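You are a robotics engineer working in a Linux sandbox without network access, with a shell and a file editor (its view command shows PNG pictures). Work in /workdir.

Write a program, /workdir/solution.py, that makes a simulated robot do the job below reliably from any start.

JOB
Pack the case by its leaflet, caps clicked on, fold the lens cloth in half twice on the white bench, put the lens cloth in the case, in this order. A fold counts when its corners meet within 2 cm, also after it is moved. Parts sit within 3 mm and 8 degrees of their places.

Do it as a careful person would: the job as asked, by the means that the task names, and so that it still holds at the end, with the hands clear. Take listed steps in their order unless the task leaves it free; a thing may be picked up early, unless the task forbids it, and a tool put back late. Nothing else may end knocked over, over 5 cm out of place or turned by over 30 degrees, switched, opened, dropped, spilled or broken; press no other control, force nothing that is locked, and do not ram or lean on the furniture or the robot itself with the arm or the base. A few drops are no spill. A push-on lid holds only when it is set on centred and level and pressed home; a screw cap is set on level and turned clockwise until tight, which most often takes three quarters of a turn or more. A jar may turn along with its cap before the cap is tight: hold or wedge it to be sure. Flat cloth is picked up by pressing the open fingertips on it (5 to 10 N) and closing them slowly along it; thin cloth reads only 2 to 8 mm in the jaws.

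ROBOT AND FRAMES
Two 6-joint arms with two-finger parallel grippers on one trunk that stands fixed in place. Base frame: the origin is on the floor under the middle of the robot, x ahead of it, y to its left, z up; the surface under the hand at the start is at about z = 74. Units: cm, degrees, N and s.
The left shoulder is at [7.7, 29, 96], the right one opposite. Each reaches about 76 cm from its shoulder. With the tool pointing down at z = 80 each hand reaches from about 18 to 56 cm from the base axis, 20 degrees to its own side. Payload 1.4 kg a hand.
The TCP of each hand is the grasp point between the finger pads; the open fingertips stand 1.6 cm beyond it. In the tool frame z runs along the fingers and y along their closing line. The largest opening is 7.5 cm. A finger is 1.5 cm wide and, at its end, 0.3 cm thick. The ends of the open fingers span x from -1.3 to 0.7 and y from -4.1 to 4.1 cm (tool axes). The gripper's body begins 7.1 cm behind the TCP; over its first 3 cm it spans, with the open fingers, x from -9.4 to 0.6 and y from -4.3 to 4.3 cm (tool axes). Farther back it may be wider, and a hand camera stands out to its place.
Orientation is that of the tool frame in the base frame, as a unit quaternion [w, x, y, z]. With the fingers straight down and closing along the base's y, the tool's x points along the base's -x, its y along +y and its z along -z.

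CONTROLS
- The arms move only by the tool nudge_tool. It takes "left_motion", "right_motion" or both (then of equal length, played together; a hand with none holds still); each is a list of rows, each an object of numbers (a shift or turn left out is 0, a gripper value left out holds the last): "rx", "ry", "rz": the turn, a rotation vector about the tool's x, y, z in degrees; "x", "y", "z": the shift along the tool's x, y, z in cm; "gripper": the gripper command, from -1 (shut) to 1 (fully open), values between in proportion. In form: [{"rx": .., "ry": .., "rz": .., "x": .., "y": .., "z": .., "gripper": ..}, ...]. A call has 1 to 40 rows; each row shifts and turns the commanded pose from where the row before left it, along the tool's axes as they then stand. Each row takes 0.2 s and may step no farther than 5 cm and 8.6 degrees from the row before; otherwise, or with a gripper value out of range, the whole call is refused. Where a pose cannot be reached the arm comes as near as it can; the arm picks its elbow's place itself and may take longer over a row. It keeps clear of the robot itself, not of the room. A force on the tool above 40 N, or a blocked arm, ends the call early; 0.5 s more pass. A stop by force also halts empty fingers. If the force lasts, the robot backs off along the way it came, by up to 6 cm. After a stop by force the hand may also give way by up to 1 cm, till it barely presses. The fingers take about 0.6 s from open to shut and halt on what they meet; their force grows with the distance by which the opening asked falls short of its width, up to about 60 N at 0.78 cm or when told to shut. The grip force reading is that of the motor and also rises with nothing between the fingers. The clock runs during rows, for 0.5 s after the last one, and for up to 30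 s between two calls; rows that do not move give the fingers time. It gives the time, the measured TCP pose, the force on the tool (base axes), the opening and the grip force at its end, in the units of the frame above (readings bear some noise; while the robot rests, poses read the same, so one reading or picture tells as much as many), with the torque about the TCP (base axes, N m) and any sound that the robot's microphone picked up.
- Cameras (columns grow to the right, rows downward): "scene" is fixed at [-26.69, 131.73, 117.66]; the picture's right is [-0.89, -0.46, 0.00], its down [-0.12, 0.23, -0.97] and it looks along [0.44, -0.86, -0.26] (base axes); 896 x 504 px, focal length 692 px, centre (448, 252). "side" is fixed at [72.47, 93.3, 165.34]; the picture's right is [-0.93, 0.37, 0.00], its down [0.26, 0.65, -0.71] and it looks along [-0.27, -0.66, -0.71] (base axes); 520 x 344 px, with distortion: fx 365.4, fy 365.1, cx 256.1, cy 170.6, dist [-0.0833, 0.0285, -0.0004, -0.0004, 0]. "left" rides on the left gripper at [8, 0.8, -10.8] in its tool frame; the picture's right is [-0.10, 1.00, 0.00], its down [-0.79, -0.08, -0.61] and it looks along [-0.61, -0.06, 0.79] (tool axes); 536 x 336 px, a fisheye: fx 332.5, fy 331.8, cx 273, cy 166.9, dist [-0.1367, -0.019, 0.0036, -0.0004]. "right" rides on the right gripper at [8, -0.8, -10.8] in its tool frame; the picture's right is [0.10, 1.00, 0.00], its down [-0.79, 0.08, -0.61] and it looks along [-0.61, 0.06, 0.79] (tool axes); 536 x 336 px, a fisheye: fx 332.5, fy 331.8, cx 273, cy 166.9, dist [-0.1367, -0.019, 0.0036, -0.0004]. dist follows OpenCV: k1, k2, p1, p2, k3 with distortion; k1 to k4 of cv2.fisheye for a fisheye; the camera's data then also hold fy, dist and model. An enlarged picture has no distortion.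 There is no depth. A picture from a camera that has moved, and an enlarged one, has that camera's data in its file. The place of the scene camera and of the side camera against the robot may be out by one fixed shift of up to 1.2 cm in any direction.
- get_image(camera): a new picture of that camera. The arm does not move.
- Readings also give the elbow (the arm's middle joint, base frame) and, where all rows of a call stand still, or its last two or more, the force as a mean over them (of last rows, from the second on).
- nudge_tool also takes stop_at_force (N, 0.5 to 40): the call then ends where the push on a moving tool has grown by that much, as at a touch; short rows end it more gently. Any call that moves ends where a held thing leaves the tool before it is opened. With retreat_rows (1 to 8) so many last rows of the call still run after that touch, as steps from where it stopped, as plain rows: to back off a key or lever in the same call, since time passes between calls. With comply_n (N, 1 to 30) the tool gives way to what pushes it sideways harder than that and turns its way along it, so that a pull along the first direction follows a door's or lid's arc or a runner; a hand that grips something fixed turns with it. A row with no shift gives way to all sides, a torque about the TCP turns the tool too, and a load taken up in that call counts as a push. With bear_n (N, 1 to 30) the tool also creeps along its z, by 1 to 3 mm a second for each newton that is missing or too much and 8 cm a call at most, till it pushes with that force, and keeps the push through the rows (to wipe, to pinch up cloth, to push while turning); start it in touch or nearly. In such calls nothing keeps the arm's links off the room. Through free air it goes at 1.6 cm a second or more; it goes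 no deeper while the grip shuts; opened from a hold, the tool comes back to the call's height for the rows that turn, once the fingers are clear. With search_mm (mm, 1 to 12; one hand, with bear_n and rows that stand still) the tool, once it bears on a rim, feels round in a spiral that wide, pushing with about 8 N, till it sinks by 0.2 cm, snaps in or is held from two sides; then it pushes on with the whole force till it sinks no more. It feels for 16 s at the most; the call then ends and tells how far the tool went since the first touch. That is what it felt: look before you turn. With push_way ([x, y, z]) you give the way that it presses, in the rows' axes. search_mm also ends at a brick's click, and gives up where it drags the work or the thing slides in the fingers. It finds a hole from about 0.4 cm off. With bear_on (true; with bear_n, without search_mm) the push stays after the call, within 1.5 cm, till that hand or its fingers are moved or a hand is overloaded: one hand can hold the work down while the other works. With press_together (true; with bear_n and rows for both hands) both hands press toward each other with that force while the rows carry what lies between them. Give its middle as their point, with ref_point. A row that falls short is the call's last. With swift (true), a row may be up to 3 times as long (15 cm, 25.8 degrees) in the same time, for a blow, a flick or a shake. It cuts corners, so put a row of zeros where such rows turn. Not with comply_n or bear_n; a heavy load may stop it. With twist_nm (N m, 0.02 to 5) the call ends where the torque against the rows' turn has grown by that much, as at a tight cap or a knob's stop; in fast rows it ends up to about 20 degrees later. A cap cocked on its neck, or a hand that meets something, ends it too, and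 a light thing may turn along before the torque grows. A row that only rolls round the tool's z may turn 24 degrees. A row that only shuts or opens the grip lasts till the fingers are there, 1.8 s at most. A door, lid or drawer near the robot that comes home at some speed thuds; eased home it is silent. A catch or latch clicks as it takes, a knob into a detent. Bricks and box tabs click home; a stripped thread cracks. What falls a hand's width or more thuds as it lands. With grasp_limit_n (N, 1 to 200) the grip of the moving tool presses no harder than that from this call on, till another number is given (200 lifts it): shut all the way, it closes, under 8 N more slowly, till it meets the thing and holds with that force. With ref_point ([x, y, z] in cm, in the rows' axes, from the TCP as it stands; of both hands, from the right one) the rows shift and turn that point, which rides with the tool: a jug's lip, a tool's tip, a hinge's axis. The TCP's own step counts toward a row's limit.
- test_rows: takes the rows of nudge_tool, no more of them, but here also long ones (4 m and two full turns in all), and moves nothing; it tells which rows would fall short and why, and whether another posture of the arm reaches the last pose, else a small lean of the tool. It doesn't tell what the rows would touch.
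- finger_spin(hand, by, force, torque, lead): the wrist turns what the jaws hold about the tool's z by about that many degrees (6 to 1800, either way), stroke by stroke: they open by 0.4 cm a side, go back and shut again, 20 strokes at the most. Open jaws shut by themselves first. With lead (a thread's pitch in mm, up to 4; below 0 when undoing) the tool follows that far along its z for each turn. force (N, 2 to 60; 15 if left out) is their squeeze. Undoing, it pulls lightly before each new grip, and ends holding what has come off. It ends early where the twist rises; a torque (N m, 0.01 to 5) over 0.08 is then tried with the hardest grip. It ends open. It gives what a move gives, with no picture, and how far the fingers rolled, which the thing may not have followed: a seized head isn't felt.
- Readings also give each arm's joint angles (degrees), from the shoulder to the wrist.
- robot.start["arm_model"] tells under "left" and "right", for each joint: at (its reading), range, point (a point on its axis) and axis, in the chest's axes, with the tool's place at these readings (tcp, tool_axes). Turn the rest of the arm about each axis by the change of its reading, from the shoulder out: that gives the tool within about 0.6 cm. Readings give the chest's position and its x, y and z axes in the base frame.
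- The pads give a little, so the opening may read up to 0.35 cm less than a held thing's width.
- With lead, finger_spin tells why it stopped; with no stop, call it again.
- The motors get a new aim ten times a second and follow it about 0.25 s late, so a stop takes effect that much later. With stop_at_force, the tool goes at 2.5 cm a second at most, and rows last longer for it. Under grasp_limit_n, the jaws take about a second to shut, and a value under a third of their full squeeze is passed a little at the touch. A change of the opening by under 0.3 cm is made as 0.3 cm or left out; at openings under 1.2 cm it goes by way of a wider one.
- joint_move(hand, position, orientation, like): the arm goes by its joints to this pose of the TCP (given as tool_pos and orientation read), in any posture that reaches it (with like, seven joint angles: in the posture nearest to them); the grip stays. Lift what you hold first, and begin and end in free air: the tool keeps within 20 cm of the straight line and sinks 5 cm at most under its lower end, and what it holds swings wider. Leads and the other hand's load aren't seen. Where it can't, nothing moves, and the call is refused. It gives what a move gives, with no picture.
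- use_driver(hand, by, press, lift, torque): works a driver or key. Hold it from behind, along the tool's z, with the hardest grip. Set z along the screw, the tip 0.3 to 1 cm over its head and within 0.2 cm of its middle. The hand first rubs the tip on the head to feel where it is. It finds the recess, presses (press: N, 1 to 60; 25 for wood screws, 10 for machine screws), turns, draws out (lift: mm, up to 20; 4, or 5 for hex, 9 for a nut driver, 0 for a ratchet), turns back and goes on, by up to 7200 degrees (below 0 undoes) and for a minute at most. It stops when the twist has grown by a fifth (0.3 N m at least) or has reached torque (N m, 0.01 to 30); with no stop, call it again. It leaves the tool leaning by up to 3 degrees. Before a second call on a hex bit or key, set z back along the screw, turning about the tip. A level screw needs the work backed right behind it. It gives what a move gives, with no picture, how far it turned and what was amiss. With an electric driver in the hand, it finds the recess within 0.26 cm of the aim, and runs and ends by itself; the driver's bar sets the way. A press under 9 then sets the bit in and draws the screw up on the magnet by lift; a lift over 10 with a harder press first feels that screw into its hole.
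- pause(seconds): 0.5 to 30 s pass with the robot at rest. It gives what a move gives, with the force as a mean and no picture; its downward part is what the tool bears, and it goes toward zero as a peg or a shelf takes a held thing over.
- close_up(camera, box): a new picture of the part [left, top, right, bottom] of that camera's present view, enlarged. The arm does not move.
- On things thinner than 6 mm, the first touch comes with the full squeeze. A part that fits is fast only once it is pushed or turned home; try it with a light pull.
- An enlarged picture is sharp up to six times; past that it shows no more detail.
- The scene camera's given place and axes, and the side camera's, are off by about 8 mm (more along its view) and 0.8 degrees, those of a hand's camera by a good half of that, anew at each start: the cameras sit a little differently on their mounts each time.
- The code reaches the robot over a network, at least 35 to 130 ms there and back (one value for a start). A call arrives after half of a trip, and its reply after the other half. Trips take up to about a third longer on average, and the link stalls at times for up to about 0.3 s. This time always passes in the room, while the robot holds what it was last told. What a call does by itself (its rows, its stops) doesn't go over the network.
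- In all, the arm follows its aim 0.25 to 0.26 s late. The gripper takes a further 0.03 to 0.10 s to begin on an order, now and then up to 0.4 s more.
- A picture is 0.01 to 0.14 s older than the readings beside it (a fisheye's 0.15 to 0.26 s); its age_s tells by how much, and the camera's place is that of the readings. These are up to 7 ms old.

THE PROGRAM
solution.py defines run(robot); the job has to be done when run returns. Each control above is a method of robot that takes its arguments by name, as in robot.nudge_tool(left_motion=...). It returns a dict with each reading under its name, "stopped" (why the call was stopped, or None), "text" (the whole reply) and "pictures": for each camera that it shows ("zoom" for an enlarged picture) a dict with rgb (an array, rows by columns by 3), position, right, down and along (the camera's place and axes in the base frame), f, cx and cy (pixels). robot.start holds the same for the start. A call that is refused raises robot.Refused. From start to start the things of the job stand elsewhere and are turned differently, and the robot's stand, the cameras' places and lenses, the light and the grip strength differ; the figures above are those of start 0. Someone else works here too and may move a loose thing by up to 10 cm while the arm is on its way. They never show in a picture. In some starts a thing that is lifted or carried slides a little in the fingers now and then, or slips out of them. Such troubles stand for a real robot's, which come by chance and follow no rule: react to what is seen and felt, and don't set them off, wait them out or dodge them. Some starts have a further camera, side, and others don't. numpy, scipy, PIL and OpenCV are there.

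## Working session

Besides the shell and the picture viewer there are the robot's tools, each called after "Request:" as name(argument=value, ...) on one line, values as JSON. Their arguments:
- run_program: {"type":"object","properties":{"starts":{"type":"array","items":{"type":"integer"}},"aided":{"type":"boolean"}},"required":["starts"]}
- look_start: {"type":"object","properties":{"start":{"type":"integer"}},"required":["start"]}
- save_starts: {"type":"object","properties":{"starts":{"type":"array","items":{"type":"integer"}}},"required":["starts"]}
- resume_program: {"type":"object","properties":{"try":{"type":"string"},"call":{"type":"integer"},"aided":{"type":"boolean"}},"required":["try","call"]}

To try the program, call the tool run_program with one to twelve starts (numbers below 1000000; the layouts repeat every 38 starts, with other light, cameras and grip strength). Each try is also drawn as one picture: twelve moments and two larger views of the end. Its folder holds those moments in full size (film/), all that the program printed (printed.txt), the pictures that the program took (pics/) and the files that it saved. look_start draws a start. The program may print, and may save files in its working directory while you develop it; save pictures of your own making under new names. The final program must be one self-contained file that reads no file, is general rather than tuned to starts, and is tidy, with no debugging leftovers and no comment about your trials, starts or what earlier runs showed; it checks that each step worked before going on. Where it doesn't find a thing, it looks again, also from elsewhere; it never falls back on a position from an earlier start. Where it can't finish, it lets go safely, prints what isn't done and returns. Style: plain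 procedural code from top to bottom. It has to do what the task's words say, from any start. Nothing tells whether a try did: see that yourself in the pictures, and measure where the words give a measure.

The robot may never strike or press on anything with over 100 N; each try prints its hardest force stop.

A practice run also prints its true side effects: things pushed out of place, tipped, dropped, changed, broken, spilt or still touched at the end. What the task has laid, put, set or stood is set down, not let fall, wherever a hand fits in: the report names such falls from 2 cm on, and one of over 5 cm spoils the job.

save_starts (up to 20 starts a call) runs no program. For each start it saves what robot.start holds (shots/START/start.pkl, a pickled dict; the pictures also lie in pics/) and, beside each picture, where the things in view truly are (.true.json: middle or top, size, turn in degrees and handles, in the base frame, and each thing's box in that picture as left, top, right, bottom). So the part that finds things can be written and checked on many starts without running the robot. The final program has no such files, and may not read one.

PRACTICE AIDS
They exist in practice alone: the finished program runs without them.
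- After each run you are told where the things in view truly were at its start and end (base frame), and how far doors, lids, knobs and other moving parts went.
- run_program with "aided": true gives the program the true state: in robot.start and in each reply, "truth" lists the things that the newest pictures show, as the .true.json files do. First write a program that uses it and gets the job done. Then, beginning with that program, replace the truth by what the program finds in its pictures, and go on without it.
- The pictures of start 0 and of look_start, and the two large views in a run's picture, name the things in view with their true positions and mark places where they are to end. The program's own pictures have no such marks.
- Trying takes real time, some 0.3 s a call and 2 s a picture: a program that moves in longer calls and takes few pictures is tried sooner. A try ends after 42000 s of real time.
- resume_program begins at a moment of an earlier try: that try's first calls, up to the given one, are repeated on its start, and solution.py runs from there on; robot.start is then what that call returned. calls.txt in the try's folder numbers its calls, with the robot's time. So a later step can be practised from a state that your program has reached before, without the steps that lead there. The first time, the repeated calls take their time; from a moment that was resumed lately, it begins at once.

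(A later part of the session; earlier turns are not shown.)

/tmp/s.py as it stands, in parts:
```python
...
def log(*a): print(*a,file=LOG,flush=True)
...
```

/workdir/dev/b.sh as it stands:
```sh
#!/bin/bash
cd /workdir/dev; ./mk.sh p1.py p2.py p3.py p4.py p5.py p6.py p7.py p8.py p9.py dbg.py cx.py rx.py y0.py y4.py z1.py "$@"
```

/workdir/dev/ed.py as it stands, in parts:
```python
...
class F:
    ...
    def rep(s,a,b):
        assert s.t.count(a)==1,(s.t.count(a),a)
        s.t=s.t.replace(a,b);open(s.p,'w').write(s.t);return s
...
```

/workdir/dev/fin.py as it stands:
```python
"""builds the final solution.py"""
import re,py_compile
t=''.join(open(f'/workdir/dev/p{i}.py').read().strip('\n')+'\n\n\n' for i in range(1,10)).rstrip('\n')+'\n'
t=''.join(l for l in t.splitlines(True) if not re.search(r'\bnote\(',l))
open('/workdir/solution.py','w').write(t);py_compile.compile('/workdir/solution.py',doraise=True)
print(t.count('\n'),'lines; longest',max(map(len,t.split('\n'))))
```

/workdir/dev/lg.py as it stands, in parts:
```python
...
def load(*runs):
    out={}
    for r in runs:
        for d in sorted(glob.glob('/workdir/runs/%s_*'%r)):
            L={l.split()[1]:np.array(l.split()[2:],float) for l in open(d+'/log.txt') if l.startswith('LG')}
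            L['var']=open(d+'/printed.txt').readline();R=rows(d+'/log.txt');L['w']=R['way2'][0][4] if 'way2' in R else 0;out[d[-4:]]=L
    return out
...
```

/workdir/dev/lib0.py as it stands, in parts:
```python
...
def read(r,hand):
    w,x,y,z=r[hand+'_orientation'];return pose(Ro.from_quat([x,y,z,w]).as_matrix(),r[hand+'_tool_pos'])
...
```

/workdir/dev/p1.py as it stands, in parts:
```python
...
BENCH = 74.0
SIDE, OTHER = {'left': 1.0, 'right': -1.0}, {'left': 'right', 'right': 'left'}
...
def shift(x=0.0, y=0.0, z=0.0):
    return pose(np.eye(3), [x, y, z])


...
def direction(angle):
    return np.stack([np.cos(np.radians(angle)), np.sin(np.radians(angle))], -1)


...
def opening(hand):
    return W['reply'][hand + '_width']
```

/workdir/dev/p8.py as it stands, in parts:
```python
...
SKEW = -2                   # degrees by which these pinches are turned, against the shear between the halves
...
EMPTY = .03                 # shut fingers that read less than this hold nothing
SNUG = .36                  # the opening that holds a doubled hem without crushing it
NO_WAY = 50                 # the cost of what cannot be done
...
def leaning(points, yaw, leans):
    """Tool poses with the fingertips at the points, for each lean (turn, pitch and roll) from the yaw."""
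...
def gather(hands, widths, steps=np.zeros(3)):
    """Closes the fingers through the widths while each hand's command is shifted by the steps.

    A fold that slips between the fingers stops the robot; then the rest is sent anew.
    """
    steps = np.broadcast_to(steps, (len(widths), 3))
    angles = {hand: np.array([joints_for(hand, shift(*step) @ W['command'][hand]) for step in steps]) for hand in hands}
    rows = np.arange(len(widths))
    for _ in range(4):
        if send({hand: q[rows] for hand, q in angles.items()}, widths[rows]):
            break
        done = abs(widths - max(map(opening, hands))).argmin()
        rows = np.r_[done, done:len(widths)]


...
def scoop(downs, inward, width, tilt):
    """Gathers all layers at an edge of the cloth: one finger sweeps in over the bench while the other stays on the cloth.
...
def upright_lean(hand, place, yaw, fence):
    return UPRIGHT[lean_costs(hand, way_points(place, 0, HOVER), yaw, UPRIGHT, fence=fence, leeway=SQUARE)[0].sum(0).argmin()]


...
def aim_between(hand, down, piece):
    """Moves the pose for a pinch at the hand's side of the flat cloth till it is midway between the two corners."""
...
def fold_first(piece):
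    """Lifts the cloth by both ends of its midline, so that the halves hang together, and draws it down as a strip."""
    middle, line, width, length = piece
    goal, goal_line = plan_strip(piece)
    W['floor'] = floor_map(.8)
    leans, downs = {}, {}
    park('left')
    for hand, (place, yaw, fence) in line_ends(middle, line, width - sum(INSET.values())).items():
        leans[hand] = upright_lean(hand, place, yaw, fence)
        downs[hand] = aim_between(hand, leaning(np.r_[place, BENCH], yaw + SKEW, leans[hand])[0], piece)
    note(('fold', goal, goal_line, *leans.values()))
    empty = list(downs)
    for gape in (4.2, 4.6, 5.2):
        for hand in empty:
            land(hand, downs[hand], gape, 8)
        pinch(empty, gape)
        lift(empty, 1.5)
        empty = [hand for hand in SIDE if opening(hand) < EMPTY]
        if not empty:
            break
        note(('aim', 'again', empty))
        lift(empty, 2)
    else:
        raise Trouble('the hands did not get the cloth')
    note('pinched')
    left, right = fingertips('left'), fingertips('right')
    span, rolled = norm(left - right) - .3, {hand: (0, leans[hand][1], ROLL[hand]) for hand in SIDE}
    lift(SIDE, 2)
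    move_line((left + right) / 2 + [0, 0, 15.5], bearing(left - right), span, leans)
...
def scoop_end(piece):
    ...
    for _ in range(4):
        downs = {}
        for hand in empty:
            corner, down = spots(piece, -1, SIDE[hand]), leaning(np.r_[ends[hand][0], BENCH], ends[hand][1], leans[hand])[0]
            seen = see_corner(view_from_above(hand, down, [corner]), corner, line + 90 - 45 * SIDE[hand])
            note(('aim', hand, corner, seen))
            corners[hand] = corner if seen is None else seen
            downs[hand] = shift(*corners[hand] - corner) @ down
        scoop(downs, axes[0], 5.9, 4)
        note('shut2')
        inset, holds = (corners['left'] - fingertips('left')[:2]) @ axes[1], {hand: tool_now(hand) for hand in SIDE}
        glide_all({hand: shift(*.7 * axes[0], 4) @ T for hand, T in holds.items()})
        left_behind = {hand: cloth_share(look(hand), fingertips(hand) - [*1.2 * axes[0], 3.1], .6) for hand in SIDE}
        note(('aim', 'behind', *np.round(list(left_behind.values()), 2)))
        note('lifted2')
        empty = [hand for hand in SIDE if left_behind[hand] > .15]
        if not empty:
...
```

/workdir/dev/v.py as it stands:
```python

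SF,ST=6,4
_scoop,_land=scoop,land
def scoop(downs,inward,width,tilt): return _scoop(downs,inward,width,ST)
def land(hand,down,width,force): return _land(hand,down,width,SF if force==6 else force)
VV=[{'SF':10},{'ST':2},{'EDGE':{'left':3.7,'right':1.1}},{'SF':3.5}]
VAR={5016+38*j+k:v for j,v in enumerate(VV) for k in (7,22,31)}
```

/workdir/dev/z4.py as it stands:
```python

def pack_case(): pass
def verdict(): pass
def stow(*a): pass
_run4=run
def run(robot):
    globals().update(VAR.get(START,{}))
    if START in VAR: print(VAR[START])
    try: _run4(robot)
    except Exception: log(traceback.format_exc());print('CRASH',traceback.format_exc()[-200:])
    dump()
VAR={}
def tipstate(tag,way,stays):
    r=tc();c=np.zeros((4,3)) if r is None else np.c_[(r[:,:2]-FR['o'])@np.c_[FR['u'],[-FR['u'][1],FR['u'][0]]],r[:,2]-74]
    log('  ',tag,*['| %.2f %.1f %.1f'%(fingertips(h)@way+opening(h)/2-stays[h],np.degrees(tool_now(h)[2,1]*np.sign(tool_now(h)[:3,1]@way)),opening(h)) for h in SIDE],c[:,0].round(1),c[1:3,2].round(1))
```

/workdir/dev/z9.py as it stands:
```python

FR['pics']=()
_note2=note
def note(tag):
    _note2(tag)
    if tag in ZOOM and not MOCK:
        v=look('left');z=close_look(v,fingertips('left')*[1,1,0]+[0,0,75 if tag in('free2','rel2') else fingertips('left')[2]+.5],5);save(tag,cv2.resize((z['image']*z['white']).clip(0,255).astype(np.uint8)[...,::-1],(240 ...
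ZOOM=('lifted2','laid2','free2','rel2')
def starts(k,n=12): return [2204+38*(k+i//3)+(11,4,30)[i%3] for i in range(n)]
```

```bash
cd /workdir/dev; sed -n 285,325p p8.py; python3 fin.py; cp /workdir/solution.py /workdir/dev/final_v4.py
```

```text
        if (T @ TIP)[2, 3] > BENCH + 5.5 and (cloud[:, 2] > on_map(W['floor'], cloud) + 1.5).all():
            hidden = ~usable(view, project(view, apply(view['tool'] @ inv(T), around)))
            options.append((hidden.sum() + tilt / 25 + height / 15 + np.maximum(1 - joint_room(hand, T), 0), T))
    return cheapest(options, 'look at the cloth')[0]


def upright_lean(hand, place, yaw, fence):
    return UPRIGHT[lean_costs(hand, way_points(place, 0, HOVER), yaw, UPRIGHT, fence=fence, leeway=SQUARE)[0].sum(0).argmin()]


def view_from_above(hand, down, places):
    """Takes a picture of the places and then hovers over the pose."""
    travel(hand, pose_to_see(hand, down, places), 4)
    view = look(hand)
    glide(hand, shift(z=4) @ down)
    return view


def aim_between(hand, down, piece):
    """Moves the pose for a pinch at the hand's side of the flat cloth till it is midway between the two corners."""
    line, place, out = piece[1], (down @ TIP)[:2, 3], direction(piece[1]) * SIDE[hand]
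    corners, side, ahead = spots(piece, [1, -1], SIDE[hand]), spots(piece, 0, SIDE[hand]), direction(line - 90)
    view = view_from_above(hand, down, corners)
    seen = [see_corner(view, corner, bearing(corner - piece[0])) for corner in corners]
    edge = see_edge(view, side - 2.5 * ahead, 5 * ahead, -out)
    moves = [found - corner for found, corner in zip(seen, corners) if found is not None]
    note(('aim', hand, *seen, edge))
    if edge is None and not moves:
        raise Trouble('the cloth is not where it was')
    if len(moves) == 2 and abs((moves[0] - moves[1]) @ ahead) > 2:      # one of them does not lie flat
        moves = [min(moves, key=lambda move: abs(move @ ahead))]
    moved = np.mean(moves or [np.zeros(2)], 0)
    outward = (moved @ out if edge is None else -edge) - INSET[hand]
    return shift(*side - place + (moved @ ahead + PAST[hand]) * ahead + outward * out) @ down


def move_line(point, line, span, liked, leeway=LOOSE, width=None):
    """Brings the fingertips of both hands together onto a line around a point; with a width they open on the way."""
    for _ in range(3):
        left, right = fingertips('left'), fingertips('right')
        start, start_line, ways = (left + right) / 2, bearing(left - right), {hand: [tool_now(hand)] for hand in SIDE}
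2243 lines; longest 133
```

```bash
cd /workdir/dev; python3 stg.py 124 125 127; python3 - <<'E'
import pickle,numpy as np
O=pickle.load(open('f1.pkl','rb'))
print(len(O), sorted(set(o['run'][:3] for o in O)))
print(O[0].keys())
E
```

```text
124:4374 |st +.3 +.5 n +.1 |sh +.2 +.6 z 0.3 0.1 w 0.44 0.46 |wa +.2 +.7 |rel 03 +.8 +.5 12 +.9 -.4 P +.4 -.0 z 0.9 1.3 = 1.5
124:4377 |st +.5 -.2 n -1.1 |sh +.3 +.1 z 0.4 0.1 w 0.30 0.36 |wa +.4 +.2 |rel 03 +.6 +.3 12 +.6 -.5 P +.7 -.6 z 1.3 1.4 = 1.9
124:4379 |st +.5 +.0 n -.2 |sh +.4 +.0 z 0.4 0.1 w 0.48 0.44 |wa +.3 +.0 |rel 03 +.4 +.0 12 +.9 -.4 P -.2 +.4 z 1.0 1.3 = 1.5
124:4381 |st +.5 +.0 n +.0 |sh +.5 +.2 z 0.8 0.1 w 0.51 0.46 |wa +.4 +.4 |rel 03 +1.2 +.3 12 +1.1 +.2 P -.4 -.3 z 0.9 1.3 = 1.9
124:4386 |st +.4 +.2 n -.2 |sh +.4 +.2 z 0.3 0.0 w 0.46 0.44 |wa +.3 +.3 |rel 03 +.5 +.4 12 +.7 -.4 P -.2 +.1 z 1.1 1.3 = 1.4
124:4392 |st +.6 +.1 n -.1 |sh +.6 +.1 z 3.2 0.1 w 0.30 0.35 |wa +.5 +.3 |rel 03 +1.4 +.4 12 +.9 +.0 P -.3 -.4 z 0.3 1.5 = 2.1
124:4396 |st +.5 +.0 n +.0 |sh +.4 +.1 z 0.3 0.1 w 0.51 0.47 |wa +.3 +.2 |rel 03 +.8 +.3 12 +.8 -.2 P +.2 -.3 z 0.9 1.2 = 1.3
124:4398 |st +.1 +.9 n -.2 |sh +.0 +.9 z 0.4 0.1 w 0.46 0.41 |wa +.1 +1.0 |rel 03 +.5 +.8 12 +.7 -.3 P -.4 +.1 z 0.9 1.3 = 1.5
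124:4400 |st +.2 -.1 n -.4 |sh +.2 +.0 z 0.3 0.0 w 0.44 0.44 |wa +.2 +.1 |rel 03 +.5 +.2 12 +.6 -.2 P -.4 +.1 z 1.1 1.4 = 1.6
124:4401 |st +.7 -.5 n -.1 |sh +.0 +.7 z 1.0 1.4 w 0.36 0.41 |wa -.2 +1.5 |rel 03 +.0 +1.4 12 +1.1 +.2 P -.6 -.0 z 1.2 0.3 = 1.5
124:4403 |st +.1 +.3 n -.3 |sh +.1 +.4 z 0.5 0.0 w 0.39 0.44 |wa +.1 +.4 |rel 03 +.3 +.5 12 +.5 -.2 P +.1 +.5 z 0.9 1.3 = 1.5
124:4407 |st -.2 +.8 n -.2 |sh -.2 +.8 z 0.9 1.0 w 0.34 0.38 |wa -.2 +.7 |rel 03 +.3 +.8 12 +.8 -.6 P +.5 -1.9 z 1.4 1.2 = 2.9
125:4407 |st +.3 +.6 n -.0 |sh +.2 +.6 z 0.2 0.0 w 0.45 0.44 |wa +.2 +.6 |rel 03 +.9 +.7 12 +.9 -.2 P -.1 +.5 z 1.1 1.3 = 1.6
125:4450 |st +.6 +.3 n -.1 |sh +.2 +.7 z 0.6 0.0 w 0.49 0.43 |wa +.0 +.7 |rel 03 +.7 +.6 12 +.7 -.2 P -.1 +1.1 z 1.1 1.4 = 2.0
125:4453 |st +.8 +.7 n -.3 |sh +.2 +1.2 z 1.2 0.6 w 0.40 0.42 |wa +.4 +1.4 |rel 03 +.7 +1.3 12 +1.7 -.3 P -1.6 +2.0 z 1.2 1.0 = 3.6
125:4455 |st +.4 +.0 n -.1 |sh +.5 +.2 z 0.5 0.1 w 0.49 0.41 |wa +.4 +.1 |rel 03 +.5 +.2 12 +.6 -.4 P -.2 +.1 z 1.0 1.4 = 1.4
125:4457 |st +.5 +.1 n -.1 |sh +.5 +.1 z 0.6 0.1 w 0.46 0.46 |wa +.4 +.2 |rel 03 +.6 +.1 12 +.6 -.2 P -.2 +.6 z 1.2 1.4 = 1.6
125:4462 |st +.4 +.3 n -.2 |sh +.4 +.4 z 0.4 0.0 w 0.44 0.44 |wa +.3 +.3 |rel 03 +.6 +.4 12 +.6 -.1 P +.1 -.2 z 1.1 1.3 = 1.2
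125:4468 |st +.7 -.2 n +.0 |sh +.6 +.0 z 1.4 1.3 w 0.39 0.39 |wa +.6 +.8 |rel 03 +1.3 +.6 12 +1.2 +.0 P -.5 +.0 z 1.2 0.8 = 1.8
125:4472 |st +.7 -.3 n -.1 |sh +.4 +.2 z 3.1 0.1 w 0.31 0.39 |wa +.5 +.3 |rel 03 +.6 +.3 12 +.7 +.0 P +1.1 -.2 z 0.3 1.2 = 1.7
125:4474 |st +.5 +.5 n -.0 |sh +.4 +.6 z 0.8 0.0 w 0.44 0.44 |wa +.4 +.6 |rel 03 +.4 +.5 12 +.9 -.1 P +.3 +.3 z 1.0 1.4 = 1.4
125:4476 |st +.1 +.2 n -.3 |sh +.0 +.3 z 0.8 1.3 w 0.40 0.43 |wa +.0 +.3 |rel 03 +.2 +.3 12 +.5 -.1 P -.0 +.8 z 0.8 0.6 = 1.2
125:4477 |st -.1 +1.1 n -.1 |sh -.3 +1.2 z 0.6 1.2 w 0.32 0.36 |wa -.3 +1.2 |rel 03 +.3 +1.2 12 +1.0 -.3 P -.3 -.3 z 1.1 0.4 = 1.3
125:4479 |st +.2 +.2 n -.1 |sh +.2 +.3 z 0.3 0.1 w 0.48 0.48 |wa +.2 +.3 |rel 03 +.3 +.3 12 +.2 -.1 P +.2 +.5 z 0.9 1.2 = 1.3
127:5023 |st +.7 +.2 n -.8 |sh +.6 +.2 z 2.0 1.6 w 0.40 0.42 |wa +.4 +.3 |rel 03 +.6 +.2 12 -.1 -.3 P -.1 -.2 z 0.3 0.3 = 0.7
127:5038 |st +.5 +.0 n +.0 |sh +.4 +.1 z 0.4 0.1 w 0.44 0.44 |wa +.4 +.2 |rel 03 +.6 +.2 12 +.5 -.3 P -.0 +.8 z 1.1 1.4 = 1.6
127:5047 |st +.5 +.1 n -.1 |sh +.4 +.0 z 2.6 1.3 w 0.87 0.46 |wa +.9 +.7 |rel 03 +1.0 +.7 12 +5.8 +7.9 P -2.2 -3.6 z 0.9 2.0 = 9.8
127:5061 |st +.6 +.5 n +.1 |sh +.6 +.5 z 2.9 0.1 w 0.32 0.42 |wa +.5 +.7 |rel 03 +1.0 +.6 12 +1.0 -.2 P -.6 +.9 z 0.5 1.3 = 2.1
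127:5076 |st +.5 +.6 n -1.4 |sh +.5 +.6 z 2.9 0.1 w 0.32 0.42 |wa +.6 +.6 |rel 03 +1.1 +.6 12 +1.7 -1.0 P -.7 +.2 z 0.3 1.4 = 2.4
127:5085 |st +.6 +.1 n -.1 |sh -2.6 +5.0 z 0.0 1.1 w 0.63 0.53 |wa -3.0 +4.7 |rel 03 -2.4 +4.7 12 +.7 -1.0 P -3.6 +2.9 z 1.3 0.1 = 7.7
127:5099 |st +.8 -.2 n +.0 |sh +.6 +.2 z 2.9 1.0 w 0.46 0.37 |wa -.4 +2.3 |rel 03 +.0 +2.4 12 +6.6 -.7 P -3.6 +1.0 z 0.2 0.9 = 7.4
127:5114 |st +.7 +.1 n +.1 |sh +.5 +.1 z 1.9 1.9 w 0.40 0.90 |wa +.4 +.1 |rel 03 +.3 +.2 12 +.2 +.0 P -.2 -.4 z 0.3 0.4 = 0.7
127:5123 |st -2.5 +5.2 n -.4 |sh -2.9 +5.4 z 0.9 1.3 w 0.30 0.38 |wa -3.7 +5.1 |rel 03 -3.1 +5.3 12 +2.6 +.2 P -1.9 +2.7 z 1.4 0.3 = 7.0
127:5137 |st +.8 +.1 n +.4 |sh +.8 +.1 z 1.1 0.2 w 0.34 0.40 |wa +.6 +.9 |rel 03 +.6 +.9 12 +.9 +.1 P -.3 +2.0 z 1.3 1.6 = 2.8
127:5152 |st +.4 +.3 n -.1 |sh +.3 +.3 z 0.4 0.0 w 0.38 0.45 |wa +.3 +.4 |rel 03 +1.0 +.5 12 +.9 -.1 P +.1 +.2 z 1.1 1.3 = 1.5
127:5161 |st +.8 -.4 n +.0 |sh +.6 -.1 z 1.5 0.4 w 0.29 0.40 |wa -.1 +1.4 |rel 03 +.1 +1.4 12 +1.4 +.2 P -1.3 +.7 z 1.2 0.3 = 2.4
83 ['119', '120', '121', '123', '124', '125', '127']
dict_keys(['run', 'L', 's', 'sf', 'gl', 'gr', 'x', 'y', 'line', 'again', 'goal', 'visl', 'lenl', 'all', 'tll', 'ill', 'zll', 'yawll', 'tiltll', 'pl', 'wl', 'asl', 'tsl', 'isl', 'zsl', 'yawsl', 'tiltsl', 'visr', 'lenr', 'alr', 'tlr', 'ilr', 'zlr', 'yawlr', 'tiltlr', 'pr', 'wr', 'asr', 'tsr', 'isr', 'zsr', 'yawsr', 'tiltsr'])
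```

```bash
cd /workdir/dev; cat > f1r.py <<'E'
import pickle,numpy as np,re,sys
O=pickle.load(open('f1.pkl','rb'))
for o in O:
    t=open('/workdir/runs/%s/log.txt'%o['run']).read()
    m=re.findall(r'^fold \[(.*?)\] (\S+) \[(.*?)\] \[(.*?)\]',t,re.M)[-1]
    o['gx'],o['gy']=map(float,m[0].split());o['tr'],o['pR'],_=map(float,m[2].split());o['tl'],o['pL'],_=map(float,m[3].split())
if __name__=='__main__':
  for o in sorted(O,key=lambda o:(o['L'],o['run'])):
    print(o['run'][:3],'L%02d'%o['L'],'x%.0f y%.0f l%.0f'%(o['x'],o['y'],o['line']),'goal %.0f %.0f %+.0f'%(o['gx'],o['gy'],o['goal']),'R%+.0f/%.0f L%+.0f/%.0f'%(o['tr'],o['pR'],o['tl'],o['pL']),'s%+.1f gl%+.1f gr%+.1f w%.2f %.2f'%(o['s'],o['gl'],o['gr'],o['wl'],o['wr']),'A'*o['again'])
E
python3 f1r.py; grep -n "SKEW\|PAST" p8_v2[2-6].py | grep " = "
```

```text
120 L04 x47 y26 l88 goal 47 8 -10 R+0/35 L+0/15 s+0.5 gl+0.3 gr-0.3 w0.16 0.20 
121 L04 x47 y26 l88 goal 47 8 -10 R+0/35 L+0/15 s+0.5 gl+0.3 gr+0.1 w0.15 0.22 
123 L04 x47 y26 l88 goal 47 14 +0 R+0/35 L+0/15 s+0.4 gl+0.3 gr+0.1 w0.15 0.18 
124 L04 x47 y26 l87 goal 47 8 -10 R+0/35 L+0/15 s+0.3 gl+0.5 gr+0.1 w0.15 0.18 
125 L04 x47 y26 l87 goal 47 9 -10 R+0/35 L+0/15 s+0.4 gl+0.3 gr-0.1 w0.14 0.18 
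120 L07 x51 y13 l80 goal 48 11 -10 R+12/25 L+0/15 s+0.7 gl-0.2 gr-0.2 w0.14 0.19 
121 L07 x51 y13 l81 goal 46 15 +0 R+0/25 L+0/15 s+0.3 gl+0.2 gr-0.3 w0.16 0.16 
123 L07 x51 y13 l79 goal 46 15 +0 R+12/25 L+0/15 s+0.6 gl+0.2 gr+0.0 w0.16 0.22 
124 L07 x51 y13 l81 goal 48 11 -10 R+12/25 L+0/15 s+0.6 gl-0.2 gr-1.1 w0.15 0.63 
125 L07 x51 y13 l79 goal 46 15 +0 R+12/25 L+0/15 s+0.7 gl+0.7 gr-0.3 w0.15 0.15 
127 L07 x51 y13 l81 goal 48 11 -10 R+12/25 L+0/15 s+0.6 gl+0.2 gr-0.8 w0.15 0.20 
127 L07 x51 y13 l80 goal 46 15 +0 R+12/25 L+0/15 s+0.6 gl+0.5 gr+0.1 w0.14 0.17 
127 L07 x51 y13 l80 goal 48 11 -10 R+12/25 L+0/15 s+0.7 gl-0.2 gr+0.0 w0.14 0.18 
127 L07 x51 y13 l80 goal 48 11 -10 R+12/25 L+0/15 s+0.7 gl+0.1 gr+0.4 w0.16 0.18 
120 L09 x46 y21 l95 goal 48 6 +0 R-12/25 L+0/15 s+0.2 gl+0.3 gr-0.1 w0.14 0.18 
121 L09 x45 y22 l97 goal 46 14 +0 R+0/35 L+0/15 s+0.4 gl+0.8 gr+0.2 w0.15 0.19 
123 L09 x46 y22 l96 goal 48 6 +0 R+0/35 L+0/15 s+0.6 gl-0.2 gr-0.1 w0.17 0.17 
124 L09 x45 y21 l95 goal 48 6 +0 R+0/35 L+0/15 s+0.4 gl+0.0 gr-0.2 w0.15 0.17 
125 L09 x46 y23 l96 goal 48 6 +0 R+0/35 L+0/15 s+0.4 gl+0.0 gr-0.1 w0.14 0.17 
120 L11 x51 y21 l79 goal 48 8 +0 R+0/35 L+0/15 s+0.5 gl-0.3 gr-0.2 w0.16 0.18 
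121 L11 x51 y21 l79 goal 47 8 +0 R+0/35 L+0/15 s+0.5 gl+0.2 gr-0.2 w0.16 0.19 
123 L11 x51 y21 l79 goal 47 8 +0 R+0/35 L+0/15 s+0.4 gl+0.3 gr-0.2 w0.16 0.22 
124 L11 x51 y21 l79 goal 47 6 +0 R+0/35 L+0/15 s+0.5 gl+0.0 gr+0.0 w0.16 0.19 
125 L11 x51 y21 l79 goal 47 8 +0 R+0/35 L+0/15 s+0.5 gl+0.1 gr-0.1 w0.15 0.22 
119 L16 x44 y20 l94 goal 44 5 +20 R+0/25 L+0/15 s-0.3 gl+1.9 gr+0.3 w0.06 0.16 A
120 L16 x44 y20 l95 goal 47 9 +0 R+0/25 L+0/15 s+0.5 gl-0.1 gr-0.1 w0.16 0.16 
121 L16 x44 y20 l95 goal 47 9 +0 R+0/25 L+0/15 s+0.3 gl+0.5 gr+0.1 w0.13 0.18 
123 L16 x44 y20 l95 goal 47 9 +0 R+0/25 L+0/15 s+0.2 gl+0.5 gr-0.1 w0.13 0.18 
124 L16 x44 y20 l95 goal 47 9 +0 R+0/25 L+0/15 s+0.4 gl+0.2 gr-0.2 w0.22 0.18 
125 L16 x44 y20 l94 goal 47 9 +0 R+0/25 L+0/15 s+0.4 gl+0.3 gr-0.2 w0.20 0.18 
119 L18 x48 y18 l93 goal 48 15 +0 R-12/25 L+0/15 s+0.3 gl+0.0 gr-0.4 w0.15 0.19 
119 L21 x44 y25 l98 goal 44 14 +20 R+0/35 L+0/15 s+0.2 gl+0.8 gr+0.0 w0.14 0.17 
119 L22 x45 y17 l103 goal 48 9 +0 R-12/25 L+0/15 s-0.3 gl-0.1 gr-1.2 w0.14 0.00 A
120 L22 x45 y17 l103 goal 47 14 +0 R+0/35 L+0/15 s+0.3 gl+0.4 gr-0.1 w0.17 0.17 
121 L22 x45 y17 l104 goal 48 14 +0 R+0/35 L+0/15 s+0.6 gl+0.2 gr-0.2 w0.16 0.19 
123 L22 x45 y17 l103 goal 48 14 +0 R+0/35 L+0/15 s+0.5 gl+0.0 gr-0.2 w0.16 0.19 
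124 L22 x45 y17 l103 goal 48 14 +0 R+0/35 L+0/15 s+0.5 gl+0.1 gr-0.1 w0.16 0.19 
125 L22 x45 y17 l103 goal 48 14 +0 R+0/35 L+0/15 s+0.7 gl-0.2 gr+0.0 w0.15 0.18 
127 L22 x45 y17 l104 goal 48 14 +0 R+0/35 L+0/15 s+0.5 gl+0.0 gr+0.0 w0.16 0.18 
127 L22 x45 y17 l103 goal 48 14 +0 R+0/35 L+0/15 s+0.6 gl+0.6 gr-1.4 w0.14 0.17 
127 L22 x45 y17 l104 goal 48 11 -10 R+0/35 L+0/15 s+0.6 gl+0.1 gr+0.1 w0.15 0.17 
127 L22 x45 y17 l102 goal 48 14 +0 R+0/35 L+0/15 s+0.4 gl+0.3 gr-0.1 w0.14 0.18 
119 L26 x45 y15 l99 goal 45 5 +20 R+0/25 L+0/15 s+0.4 gl+0.4 gr-0.1 w0.22 0.18 
120 L26 x45 y15 l99 goal 48 11 +0 R+0/25 L+0/15 s+0.5 gl+0.2 gr+0.0 w0.16 0.19 
121 L26 x45 y15 l100 goal 48 11 +0 R+0/25 L+0/15 s+0.5 gl+0.0 gr-0.0 w0.16 0.20 
123 L26 x45 y15 l99 goal 48 11 +0 R+0/25 L+0/15 s+0.6 gl+0.0 gr+0.0 w0.16 0.20 
124 L26 x45 y15 l99 goal 48 11 +0 R+0/25 L+0/15 s+0.5 gl+0.0 gr+0.0 w0.16 0.16 
125 L26 x45 y15 l100 goal 48 11 +0 R+0/25 L+0/15 s+0.6 gl-0.3 gr-0.1 w0.15 0.21 
119 L27 x44 y32 l86 goal 46 14 -10 R-12/40 L+0/15 s+0.2 gl+0.2 gr-0.6 w0.14 0.17 
119 L28 x37 y15 l98 goal 44 9 +20 R+0/25 L+0/15 s+0.1 gl+0.8 gr+0.2 w0.15 0.17 
120 L28 x37 y15 l98 goal 44 8 +20 R+0/25 L+0/15 s+0.2 gl+0.7 gr-0.1 w0.15 0.21 
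121 L28 x37 y15 l98 goal 44 6 +20 R+0/25 L+0/15 s+0.3 gl+0.6 gr-0.0 w0.15 0.18 
123 L28 x37 y15 l98 goal 47 14 +0 R+0/25 L+0/15 s+0.4 gl+0.5 gr-0.2 w0.15 0.18 
124 L28 x37 y15 l98 goal 47 14 +0 R+0/25 L+0/15 s+0.1 gl+0.9 gr-0.2 w0.15 0.18 
125 L28 x37 y15 l98 goal 44 8 +20 R+0/25 L+0/15 s+0.4 gl+0.5 gr-0.0 w0.16 0.20 
119 L30 x45 y17 l106 goal 44 5 +20 R-12/25 L+0/5 s+0.4 gl+0.5 gr-0.5 w0.16 0.18 
120 L30 x46 y16 l109 goal 47 6 +0 R-12/35 L+0/5 s+0.5 gl-0.1 gr-0.2 w0.14 0.18 
121 L30 x46 y16 l110 goal 47 9 +0 R-12/40 L+0/5 s+0.2 gl+0.2 gr-0.5 w0.14 0.17 
123 L30 x46 y16 l109 goal 47 9 +0 R-12/35 L+0/5 s+0.6 gl-0.8 gr-0.5 w0.14 0.17 
124 L30 x46 y16 l109 goal 47 9 +0 R-12/40 L+0/5 s+0.3 gl-0.1 gr-0.4 w0.14 0.17 
125 L30 x46 y16 l108 goal 47 9 +0 R-12/35 L+0/5 s+0.2 gl+0.2 gr-0.3 w0.17 0.17 
119 L31 x54 y10 l94 goal 51 5 +0 R-12/25 L+0/15 s-0.1 gl+0.0 gr-0.3 w0.16 0.00 A
120 L31 x54 y12 l94 goal 51 6 +0 R-12/35 L+0/15 s+0.3 gl-0.4 gr-0.4 w0.15 0.16 
121 L31 x54 y12 l97 goal 51 6 +0 R-12/40 L+0/15 s+0.7 gl-0.1 gr-0.1 w0.14 0.16 
123 L31 x53 y12 l93 goal 51 6 +0 R+0/35 L+0/15 s+0.7 gl-0.5 gr-0.3 w0.14 0.18 
124 L31 x53 y11 l92 goal 51 9 +0 R+0/35 L+0/15 s+0.7 gl-0.5 gr-0.1 w0.14 0.18 
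125 L31 x55 y14 l99 goal 51 9 +0 R-24/35 L+0/15 s-0.3 gl+1.1 gr-0.1 w0.16 0.16 
127 L31 x52 y11 l94 goal 51 9 +0 R+0/35 L+0/15 s+0.4 gl+0.1 gr-0.1 w0.15 0.19 
127 L31 x52 y13 l95 goal 51 9 +0 R+0/40 L+0/15 s+0.5 gl+0.1 gr-0.1 w0.17 0.17 
127 L31 x53 y12 l96 goal 51 6 +0 R-12/35 L+0/15 s-2.6 gl+5.2 gr-0.4 w0.08 0.17 
127 L31 x53 y12 l95 goal 51 6 +0 R+0/35 L+0/15 s+0.8 gl-0.4 gr+0.0 w0.15 0.19 
119 L32 x49 y22 l102 goal 50 11 +0 R-12/40 L+0/15 s+0.2 gl+0.0 gr-0.2 w0.15 0.22 
119 L33 x47 y18 l102 goal 48 9 +0 R-24/25 L+0/15 s+0.3 gl+0.0 gr-0.2 w0.16 0.18 
120 L33 x48 y20 l96 goal 48 3 +0 R+0/35 L+0/15 s+0.3 gl+0.3 gr-0.1 w0.15 0.17 
121 L33 x46 y17 l104 goal 48 3 +0 R+0/35 L+0/15 s+0.4 gl-0.1 gr-0.3 w0.16 0.18 
123 L33 x47 y18 l106 goal 48 6 +0 R-12/35 L+0/15 s+0.4 gl-0.5 gr-0.5 w0.16 0.17 
124 L33 x48 y19 l105 goal 48 3 +0 R-12/35 L+0/15 s+0.2 gl+0.3 gr-0.3 w0.17 0.17 
125 L33 x48 y18 l105 goal 48 6 +0 R-12/35 L+0/15 s+0.2 gl+0.2 gr-0.1 w0.16 0.16 
120 L34 x51 y19 l90 goal 50 15 -10 R+0/35 L+0/15 s+0.6 gl-0.3 gr-0.1 w0.15 0.18 
121 L37 x42 y22 l76 goal 45 12 +20 R+0/25 L+0/15 s+0.2 gl+0.8 gr-0.2 w0.16 0.18 
123 L37 x42 y22 l77 goal 45 12 +20 R+0/25 L+0/15 s+0.3 gl+1.1 gr-0.1 w0.49 0.21 
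124 L37 x42 y21 l77 goal 45 11 +20 R-12/25 L+0/15 s-0.2 gl+0.8 gr-0.2 w0.16 0.17 
125 L37 x42 y22 l77 goal 45 11 +20 R+0/25 L+0/15 s+0.3 gl+0.6 gr-0.0 w0.20 0.18 
p8_v22.py:8:INSET, PAST, ROLL = {'left': .65, 'right': 1.2}, {'left': .45, 'right': -.13}, {'left': 15, 'right': 45}
p8_v22.py:9:SKEW = -2                   # degrees by which these pinches are turned, against the shear between the halves
p8_v22.py:360:        downs[hand] = aim_between(hand, leaning(np.r_[place, BENCH], yaw + SKEW, leans[hand])[0], piece)
p8_v23.py:8:INSET, PAST, ROLL = {'left': .65, 'right': 1.2}, {'left': .25, 'right': 0}, {'left': 15, 'right': 45}
p8_v23.py:9:SKEW = -2                   # degrees by which these pinches are turned, against the shear between the halves
p8_v23.py:362:        downs[hand] = aim_between(hand, leaning(np.r_[place, BENCH], yaw + SKEW, leans[hand])[0], piece)
p8_v24.py:8:INSET, PAST, ROLL = {'left': .65, 'right': 1.2}, {'left': .38, 'right': -.1}, {'left': 15, 'right': 45}
p8_v24.py:9:SKEW = -2                   # degrees by which these pinches are turned, against the shear between the halves
p8_v24.py:361:        downs[hand] = aim_between(hand, leaning(np.r_[place, BENCH], yaw + SKEW, leans[hand])[0], piece)
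p8_v25.py:8:INSET, PAST, ROLL = {'left': .65, 'right': 1.2}, {'left': .38, 'right': -.1}, {'left': 15, 'right': 45}
p8_v25.py:9:SKEW = -2                   # degrees by which these pinches are turned, against the shear between the halves
p8_v25.py:366:        downs[hand] = aim_between(hand, leaning(np.r_[place, BENCH], yaw + SKEW, leans[hand])[0], piece)
p8_v26.py:8:INSET, PAST, ROLL = {'left': .65, 'right': 1.2}, {'left': .38, 'right': -.1}, {'left': 15, 'right': 45}
p8_v26.py:9:SKEW = -2                   # degrees by which these pinches are turned, against the shear between the halves
p8_v26.py:366:        downs[hand] = aim_between(hand, leaning(np.r_[place, BENCH], yaw + SKEW, leans[hand])[0], piece)
```

```bash
cd /workdir/dev; cat > f1q.py <<'E'
from f1r import *
G=[o for o in O if not o['again'] and o['wl']>.1 and o['wr']<.4 and o['gr']>-.7]
runs=sorted(set(o['run'][:3] for o in G))
X=np.array([[o['x']-47,o['tr']/12,(o['line']-90)/10,o['goal']/10,(o['gy']-9)/5,(o['y']-18)/5]+[o['run'][:3]==r for r in runs] for o in G],float)
for k in ('s','gl','gr','sf'):
    y=np.array([o[k] for o in G])
    for cols in ([0,1],[0,1,2,3,4,5]):
        A=X[:,cols+list(range(6,X.shape[1]))];c=np.linalg.lstsq(A,y,rcond=None)[0];r=y-A@c
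        print(k,c[:len(cols)].round(3),dict(zip(runs,c[len(cols):].round(2))),'sd %.2f -> %.2f'%(y.std(),r.std()))
E
python3 f1q.py | sed 's/np.float64//g'
```

```text
s [0.016 0.171] {'119': (0.42), '120': (0.45), '121': (0.45), '123': (0.5), '124': (0.4), '125': (0.43), '127': (0.48)} sd 0.20 -> 0.14
s [ 0.015  0.237  0.06  -0.049 -0.03  -0.026] {'119': (0.48), '120': (0.43), '121': (0.45), '123': (0.5), '124': (0.4), '125': (0.44), '127': (0.42)} sd 0.20 -> 0.13
gl [-0.04   0.062] {'119': (0.3), '120': (0.08), '121': (0.27), '123': (0.04), '124': (0.16), '125': (0.28), '127': (0.14)} sd 0.38 -> 0.32
gl [-0.031 -0.089 -0.121  0.16   0.117  0.068] {'119': (0.11), '120': (0.12), '121': (0.25), '123': (0.03), '124': (0.17), '125': (0.24), '127': (0.26)} sd 0.38 -> 0.27
gr [-0.006  0.126] {'119': (-0.14), '120': (-0.14), '121': (-0.1), '123': (-0.17), '124': (-0.12), '125': (-0.09), '127': (0.0)} sd 0.18 -> 0.14
gr [-0.002  0.134  0.006  0.024 -0.003  0.027] {'119': (-0.17), '120': (-0.14), '121': (-0.1), '123': (-0.17), '124': (-0.12), '125': (-0.09), '127': (0.02)} sd 0.18 -> 0.14
sf [0.017 0.197] {'119': (0.43), '120': (0.47), '121': (0.46), '123': (0.52), '124': (0.41), '125': (0.48), '127': (0.53)} sd 0.21 -> 0.14
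sf [ 0.013  0.241  0.037 -0.057 -0.029 -0.035] {'119': (0.5), '120': (0.46), '121': (0.46), '123': (0.52), '124': (0.41), '125': (0.5), '127': (0.48)} sd 0.21 -> 0.12
```

```bash
cd /workdir/dev; cp p8.py p8_v26.py; cat ed.py; python3 - <<'E'
from ed import F
f=F('p8.py')
f.rep("""SKEW = -2                   # degrees by which these pinches are turned, against the shear between the halves
""","""SKEW = {'left': -2, 'right': -12}       # degrees by which these pinches are turned, against a shear between the halves
""")
f.rep("""        leans[hand] = upright_lean(hand, place, yaw, fence)
        downs[hand] = aim_between(hand, leaning(np.r_[place, BENCH], yaw + SKEW, leans[hand])[0], piece)
""","""        leans[hand] = upright_lean(hand, place, yaw + SKEW[hand], fence)
        downs[hand] = aim_between(hand, leaning(np.r_[place, BENCH], yaw + SKEW[hand], leans[hand])[0], piece)
    # The shear grows with the reach and with the right hand's turn; a slant of the crease makes up for that.
    downs['left'] = shift(*(middle[0] - 47 + leans['right'][0]) / 55 * direction(line - 90), 0) @ downs['left']
""")
f.rep("""    for gape in (4.2, 4.6, 5.2):
""","""    for gape, least in (4.2, TWO_PLY), (4.6, TWO_PLY), (5.2, EMPTY):
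""")
f.rep("""        empty = [hand for hand in SIDE if opening(hand) < EMPTY]
        if not empty:
            break
""","""        empty = [hand for hand in SIDE if opening(hand) < least]
        if not empty:
            break
""")
f.rep("""SNUG = .36 ""","""TWO_PLY = .1                # and with less than this they do not hold a whole fold
SNUG = .36 """)
f.rep("""    for _ in range(4):
        downs = {}
""","""    for tilt in (4, 5, 6.5, 8):
        downs = {}
""")
f.rep("scoop(downs, axes[0], 5.9, 4)","scoop(downs, axes[0], 5.9, tilt)")
E
diff p8.py p8_v26.py; grep -n "def shift" -A4 p1.py
```

```text
import sys
class F:
    def __init__(s,p): s.p='/workdir/dev/'+p;s.t=open(s.p).read()
    def rep(s,a,b):
        assert s.t.count(a)==1,(s.t.count(a),a)
        s.t=s.t.replace(a,b);open(s.p,'w').write(s.t);return s
    def fn(s,name,new):
        a=s.t.index('def %s('%name);b=s.t.find('\n\n\n',a);b=len(s.t) if b<0 else b
        s.t=s.t[:a]+new.strip('\n')+(s.t[b:] or '\n');open(s.p,'w').write(s.t)
    def add(s,new): s.t=s.t.rstrip('\n')+'\n\n\n'+new.strip('\n')+'\n\n\n';open(s.p,'w').write(s.t)
9c9
< SKEW = {'left': -2, 'right': -12}       # degrees by which these pinches are turned, against a shear between the halves
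---
> SKEW = -2                   # degrees by which these pinches are turned, against the shear between the halves
13d12
< TWO_PLY = .1                # and with less than this they do not hold a whole fold
366,369c365,366
<         leans[hand] = upright_lean(hand, place, yaw + SKEW[hand], fence)
<         downs[hand] = aim_between(hand, leaning(np.r_[place, BENCH], yaw + SKEW[hand], leans[hand])[0], piece)
<     # The shear grows with the reach and with the right hand's turn; a slant of the crease makes up for that.
<     downs['left'] = shift(*(middle[0] - 47 + leans['right'][0]) / 55 * direction(line - 90), 0) @ downs['left']
---
>         leans[hand] = upright_lean(hand, place, yaw, fence)
>         downs[hand] = aim_between(hand, leaning(np.r_[place, BENCH], yaw + SKEW, leans[hand])[0], piece)
372c369
<     for gape, least in (4.2, TWO_PLY), (4.6, TWO_PLY), (5.2, EMPTY):
---
>     for gape in (4.2, 4.6, 5.2):
377c374
<         empty = [hand for hand in SIDE if opening(hand) < least]
---
>         empty = [hand for hand in SIDE if opening(hand) < EMPTY]
405c402
<     for tilt in (4, 5, 6.5, 8):
---
>     for _ in range(4):
413c410
<         scoop(downs, axes[0], 5.9, tilt)
---
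>         scoop(downs, axes[0], 5.9, 4)
72:def shift(x=0.0, y=0.0, z=0.0):
73-    return pose(np.eye(3), [x, y, z])
74-
75-
76-def twist(v):
```

```bash
cd /workdir/dev; echo "VAR={}" > v.py; cp p8.py p8_v27.py; ./b.sh z4.py z9.py v.py; python3 -m py_compile ../solution.py && echo ok; python3 -c "print([5168+k for k in (4,7,9,11,16,22,26,28,30,31,33,37)], 5168%38)"
```

```text
ok
[5172, 5175, 5177, 5179, 5184, 5190, 5194, 5196, 5198, 5199, 5201, 5205] 0
```

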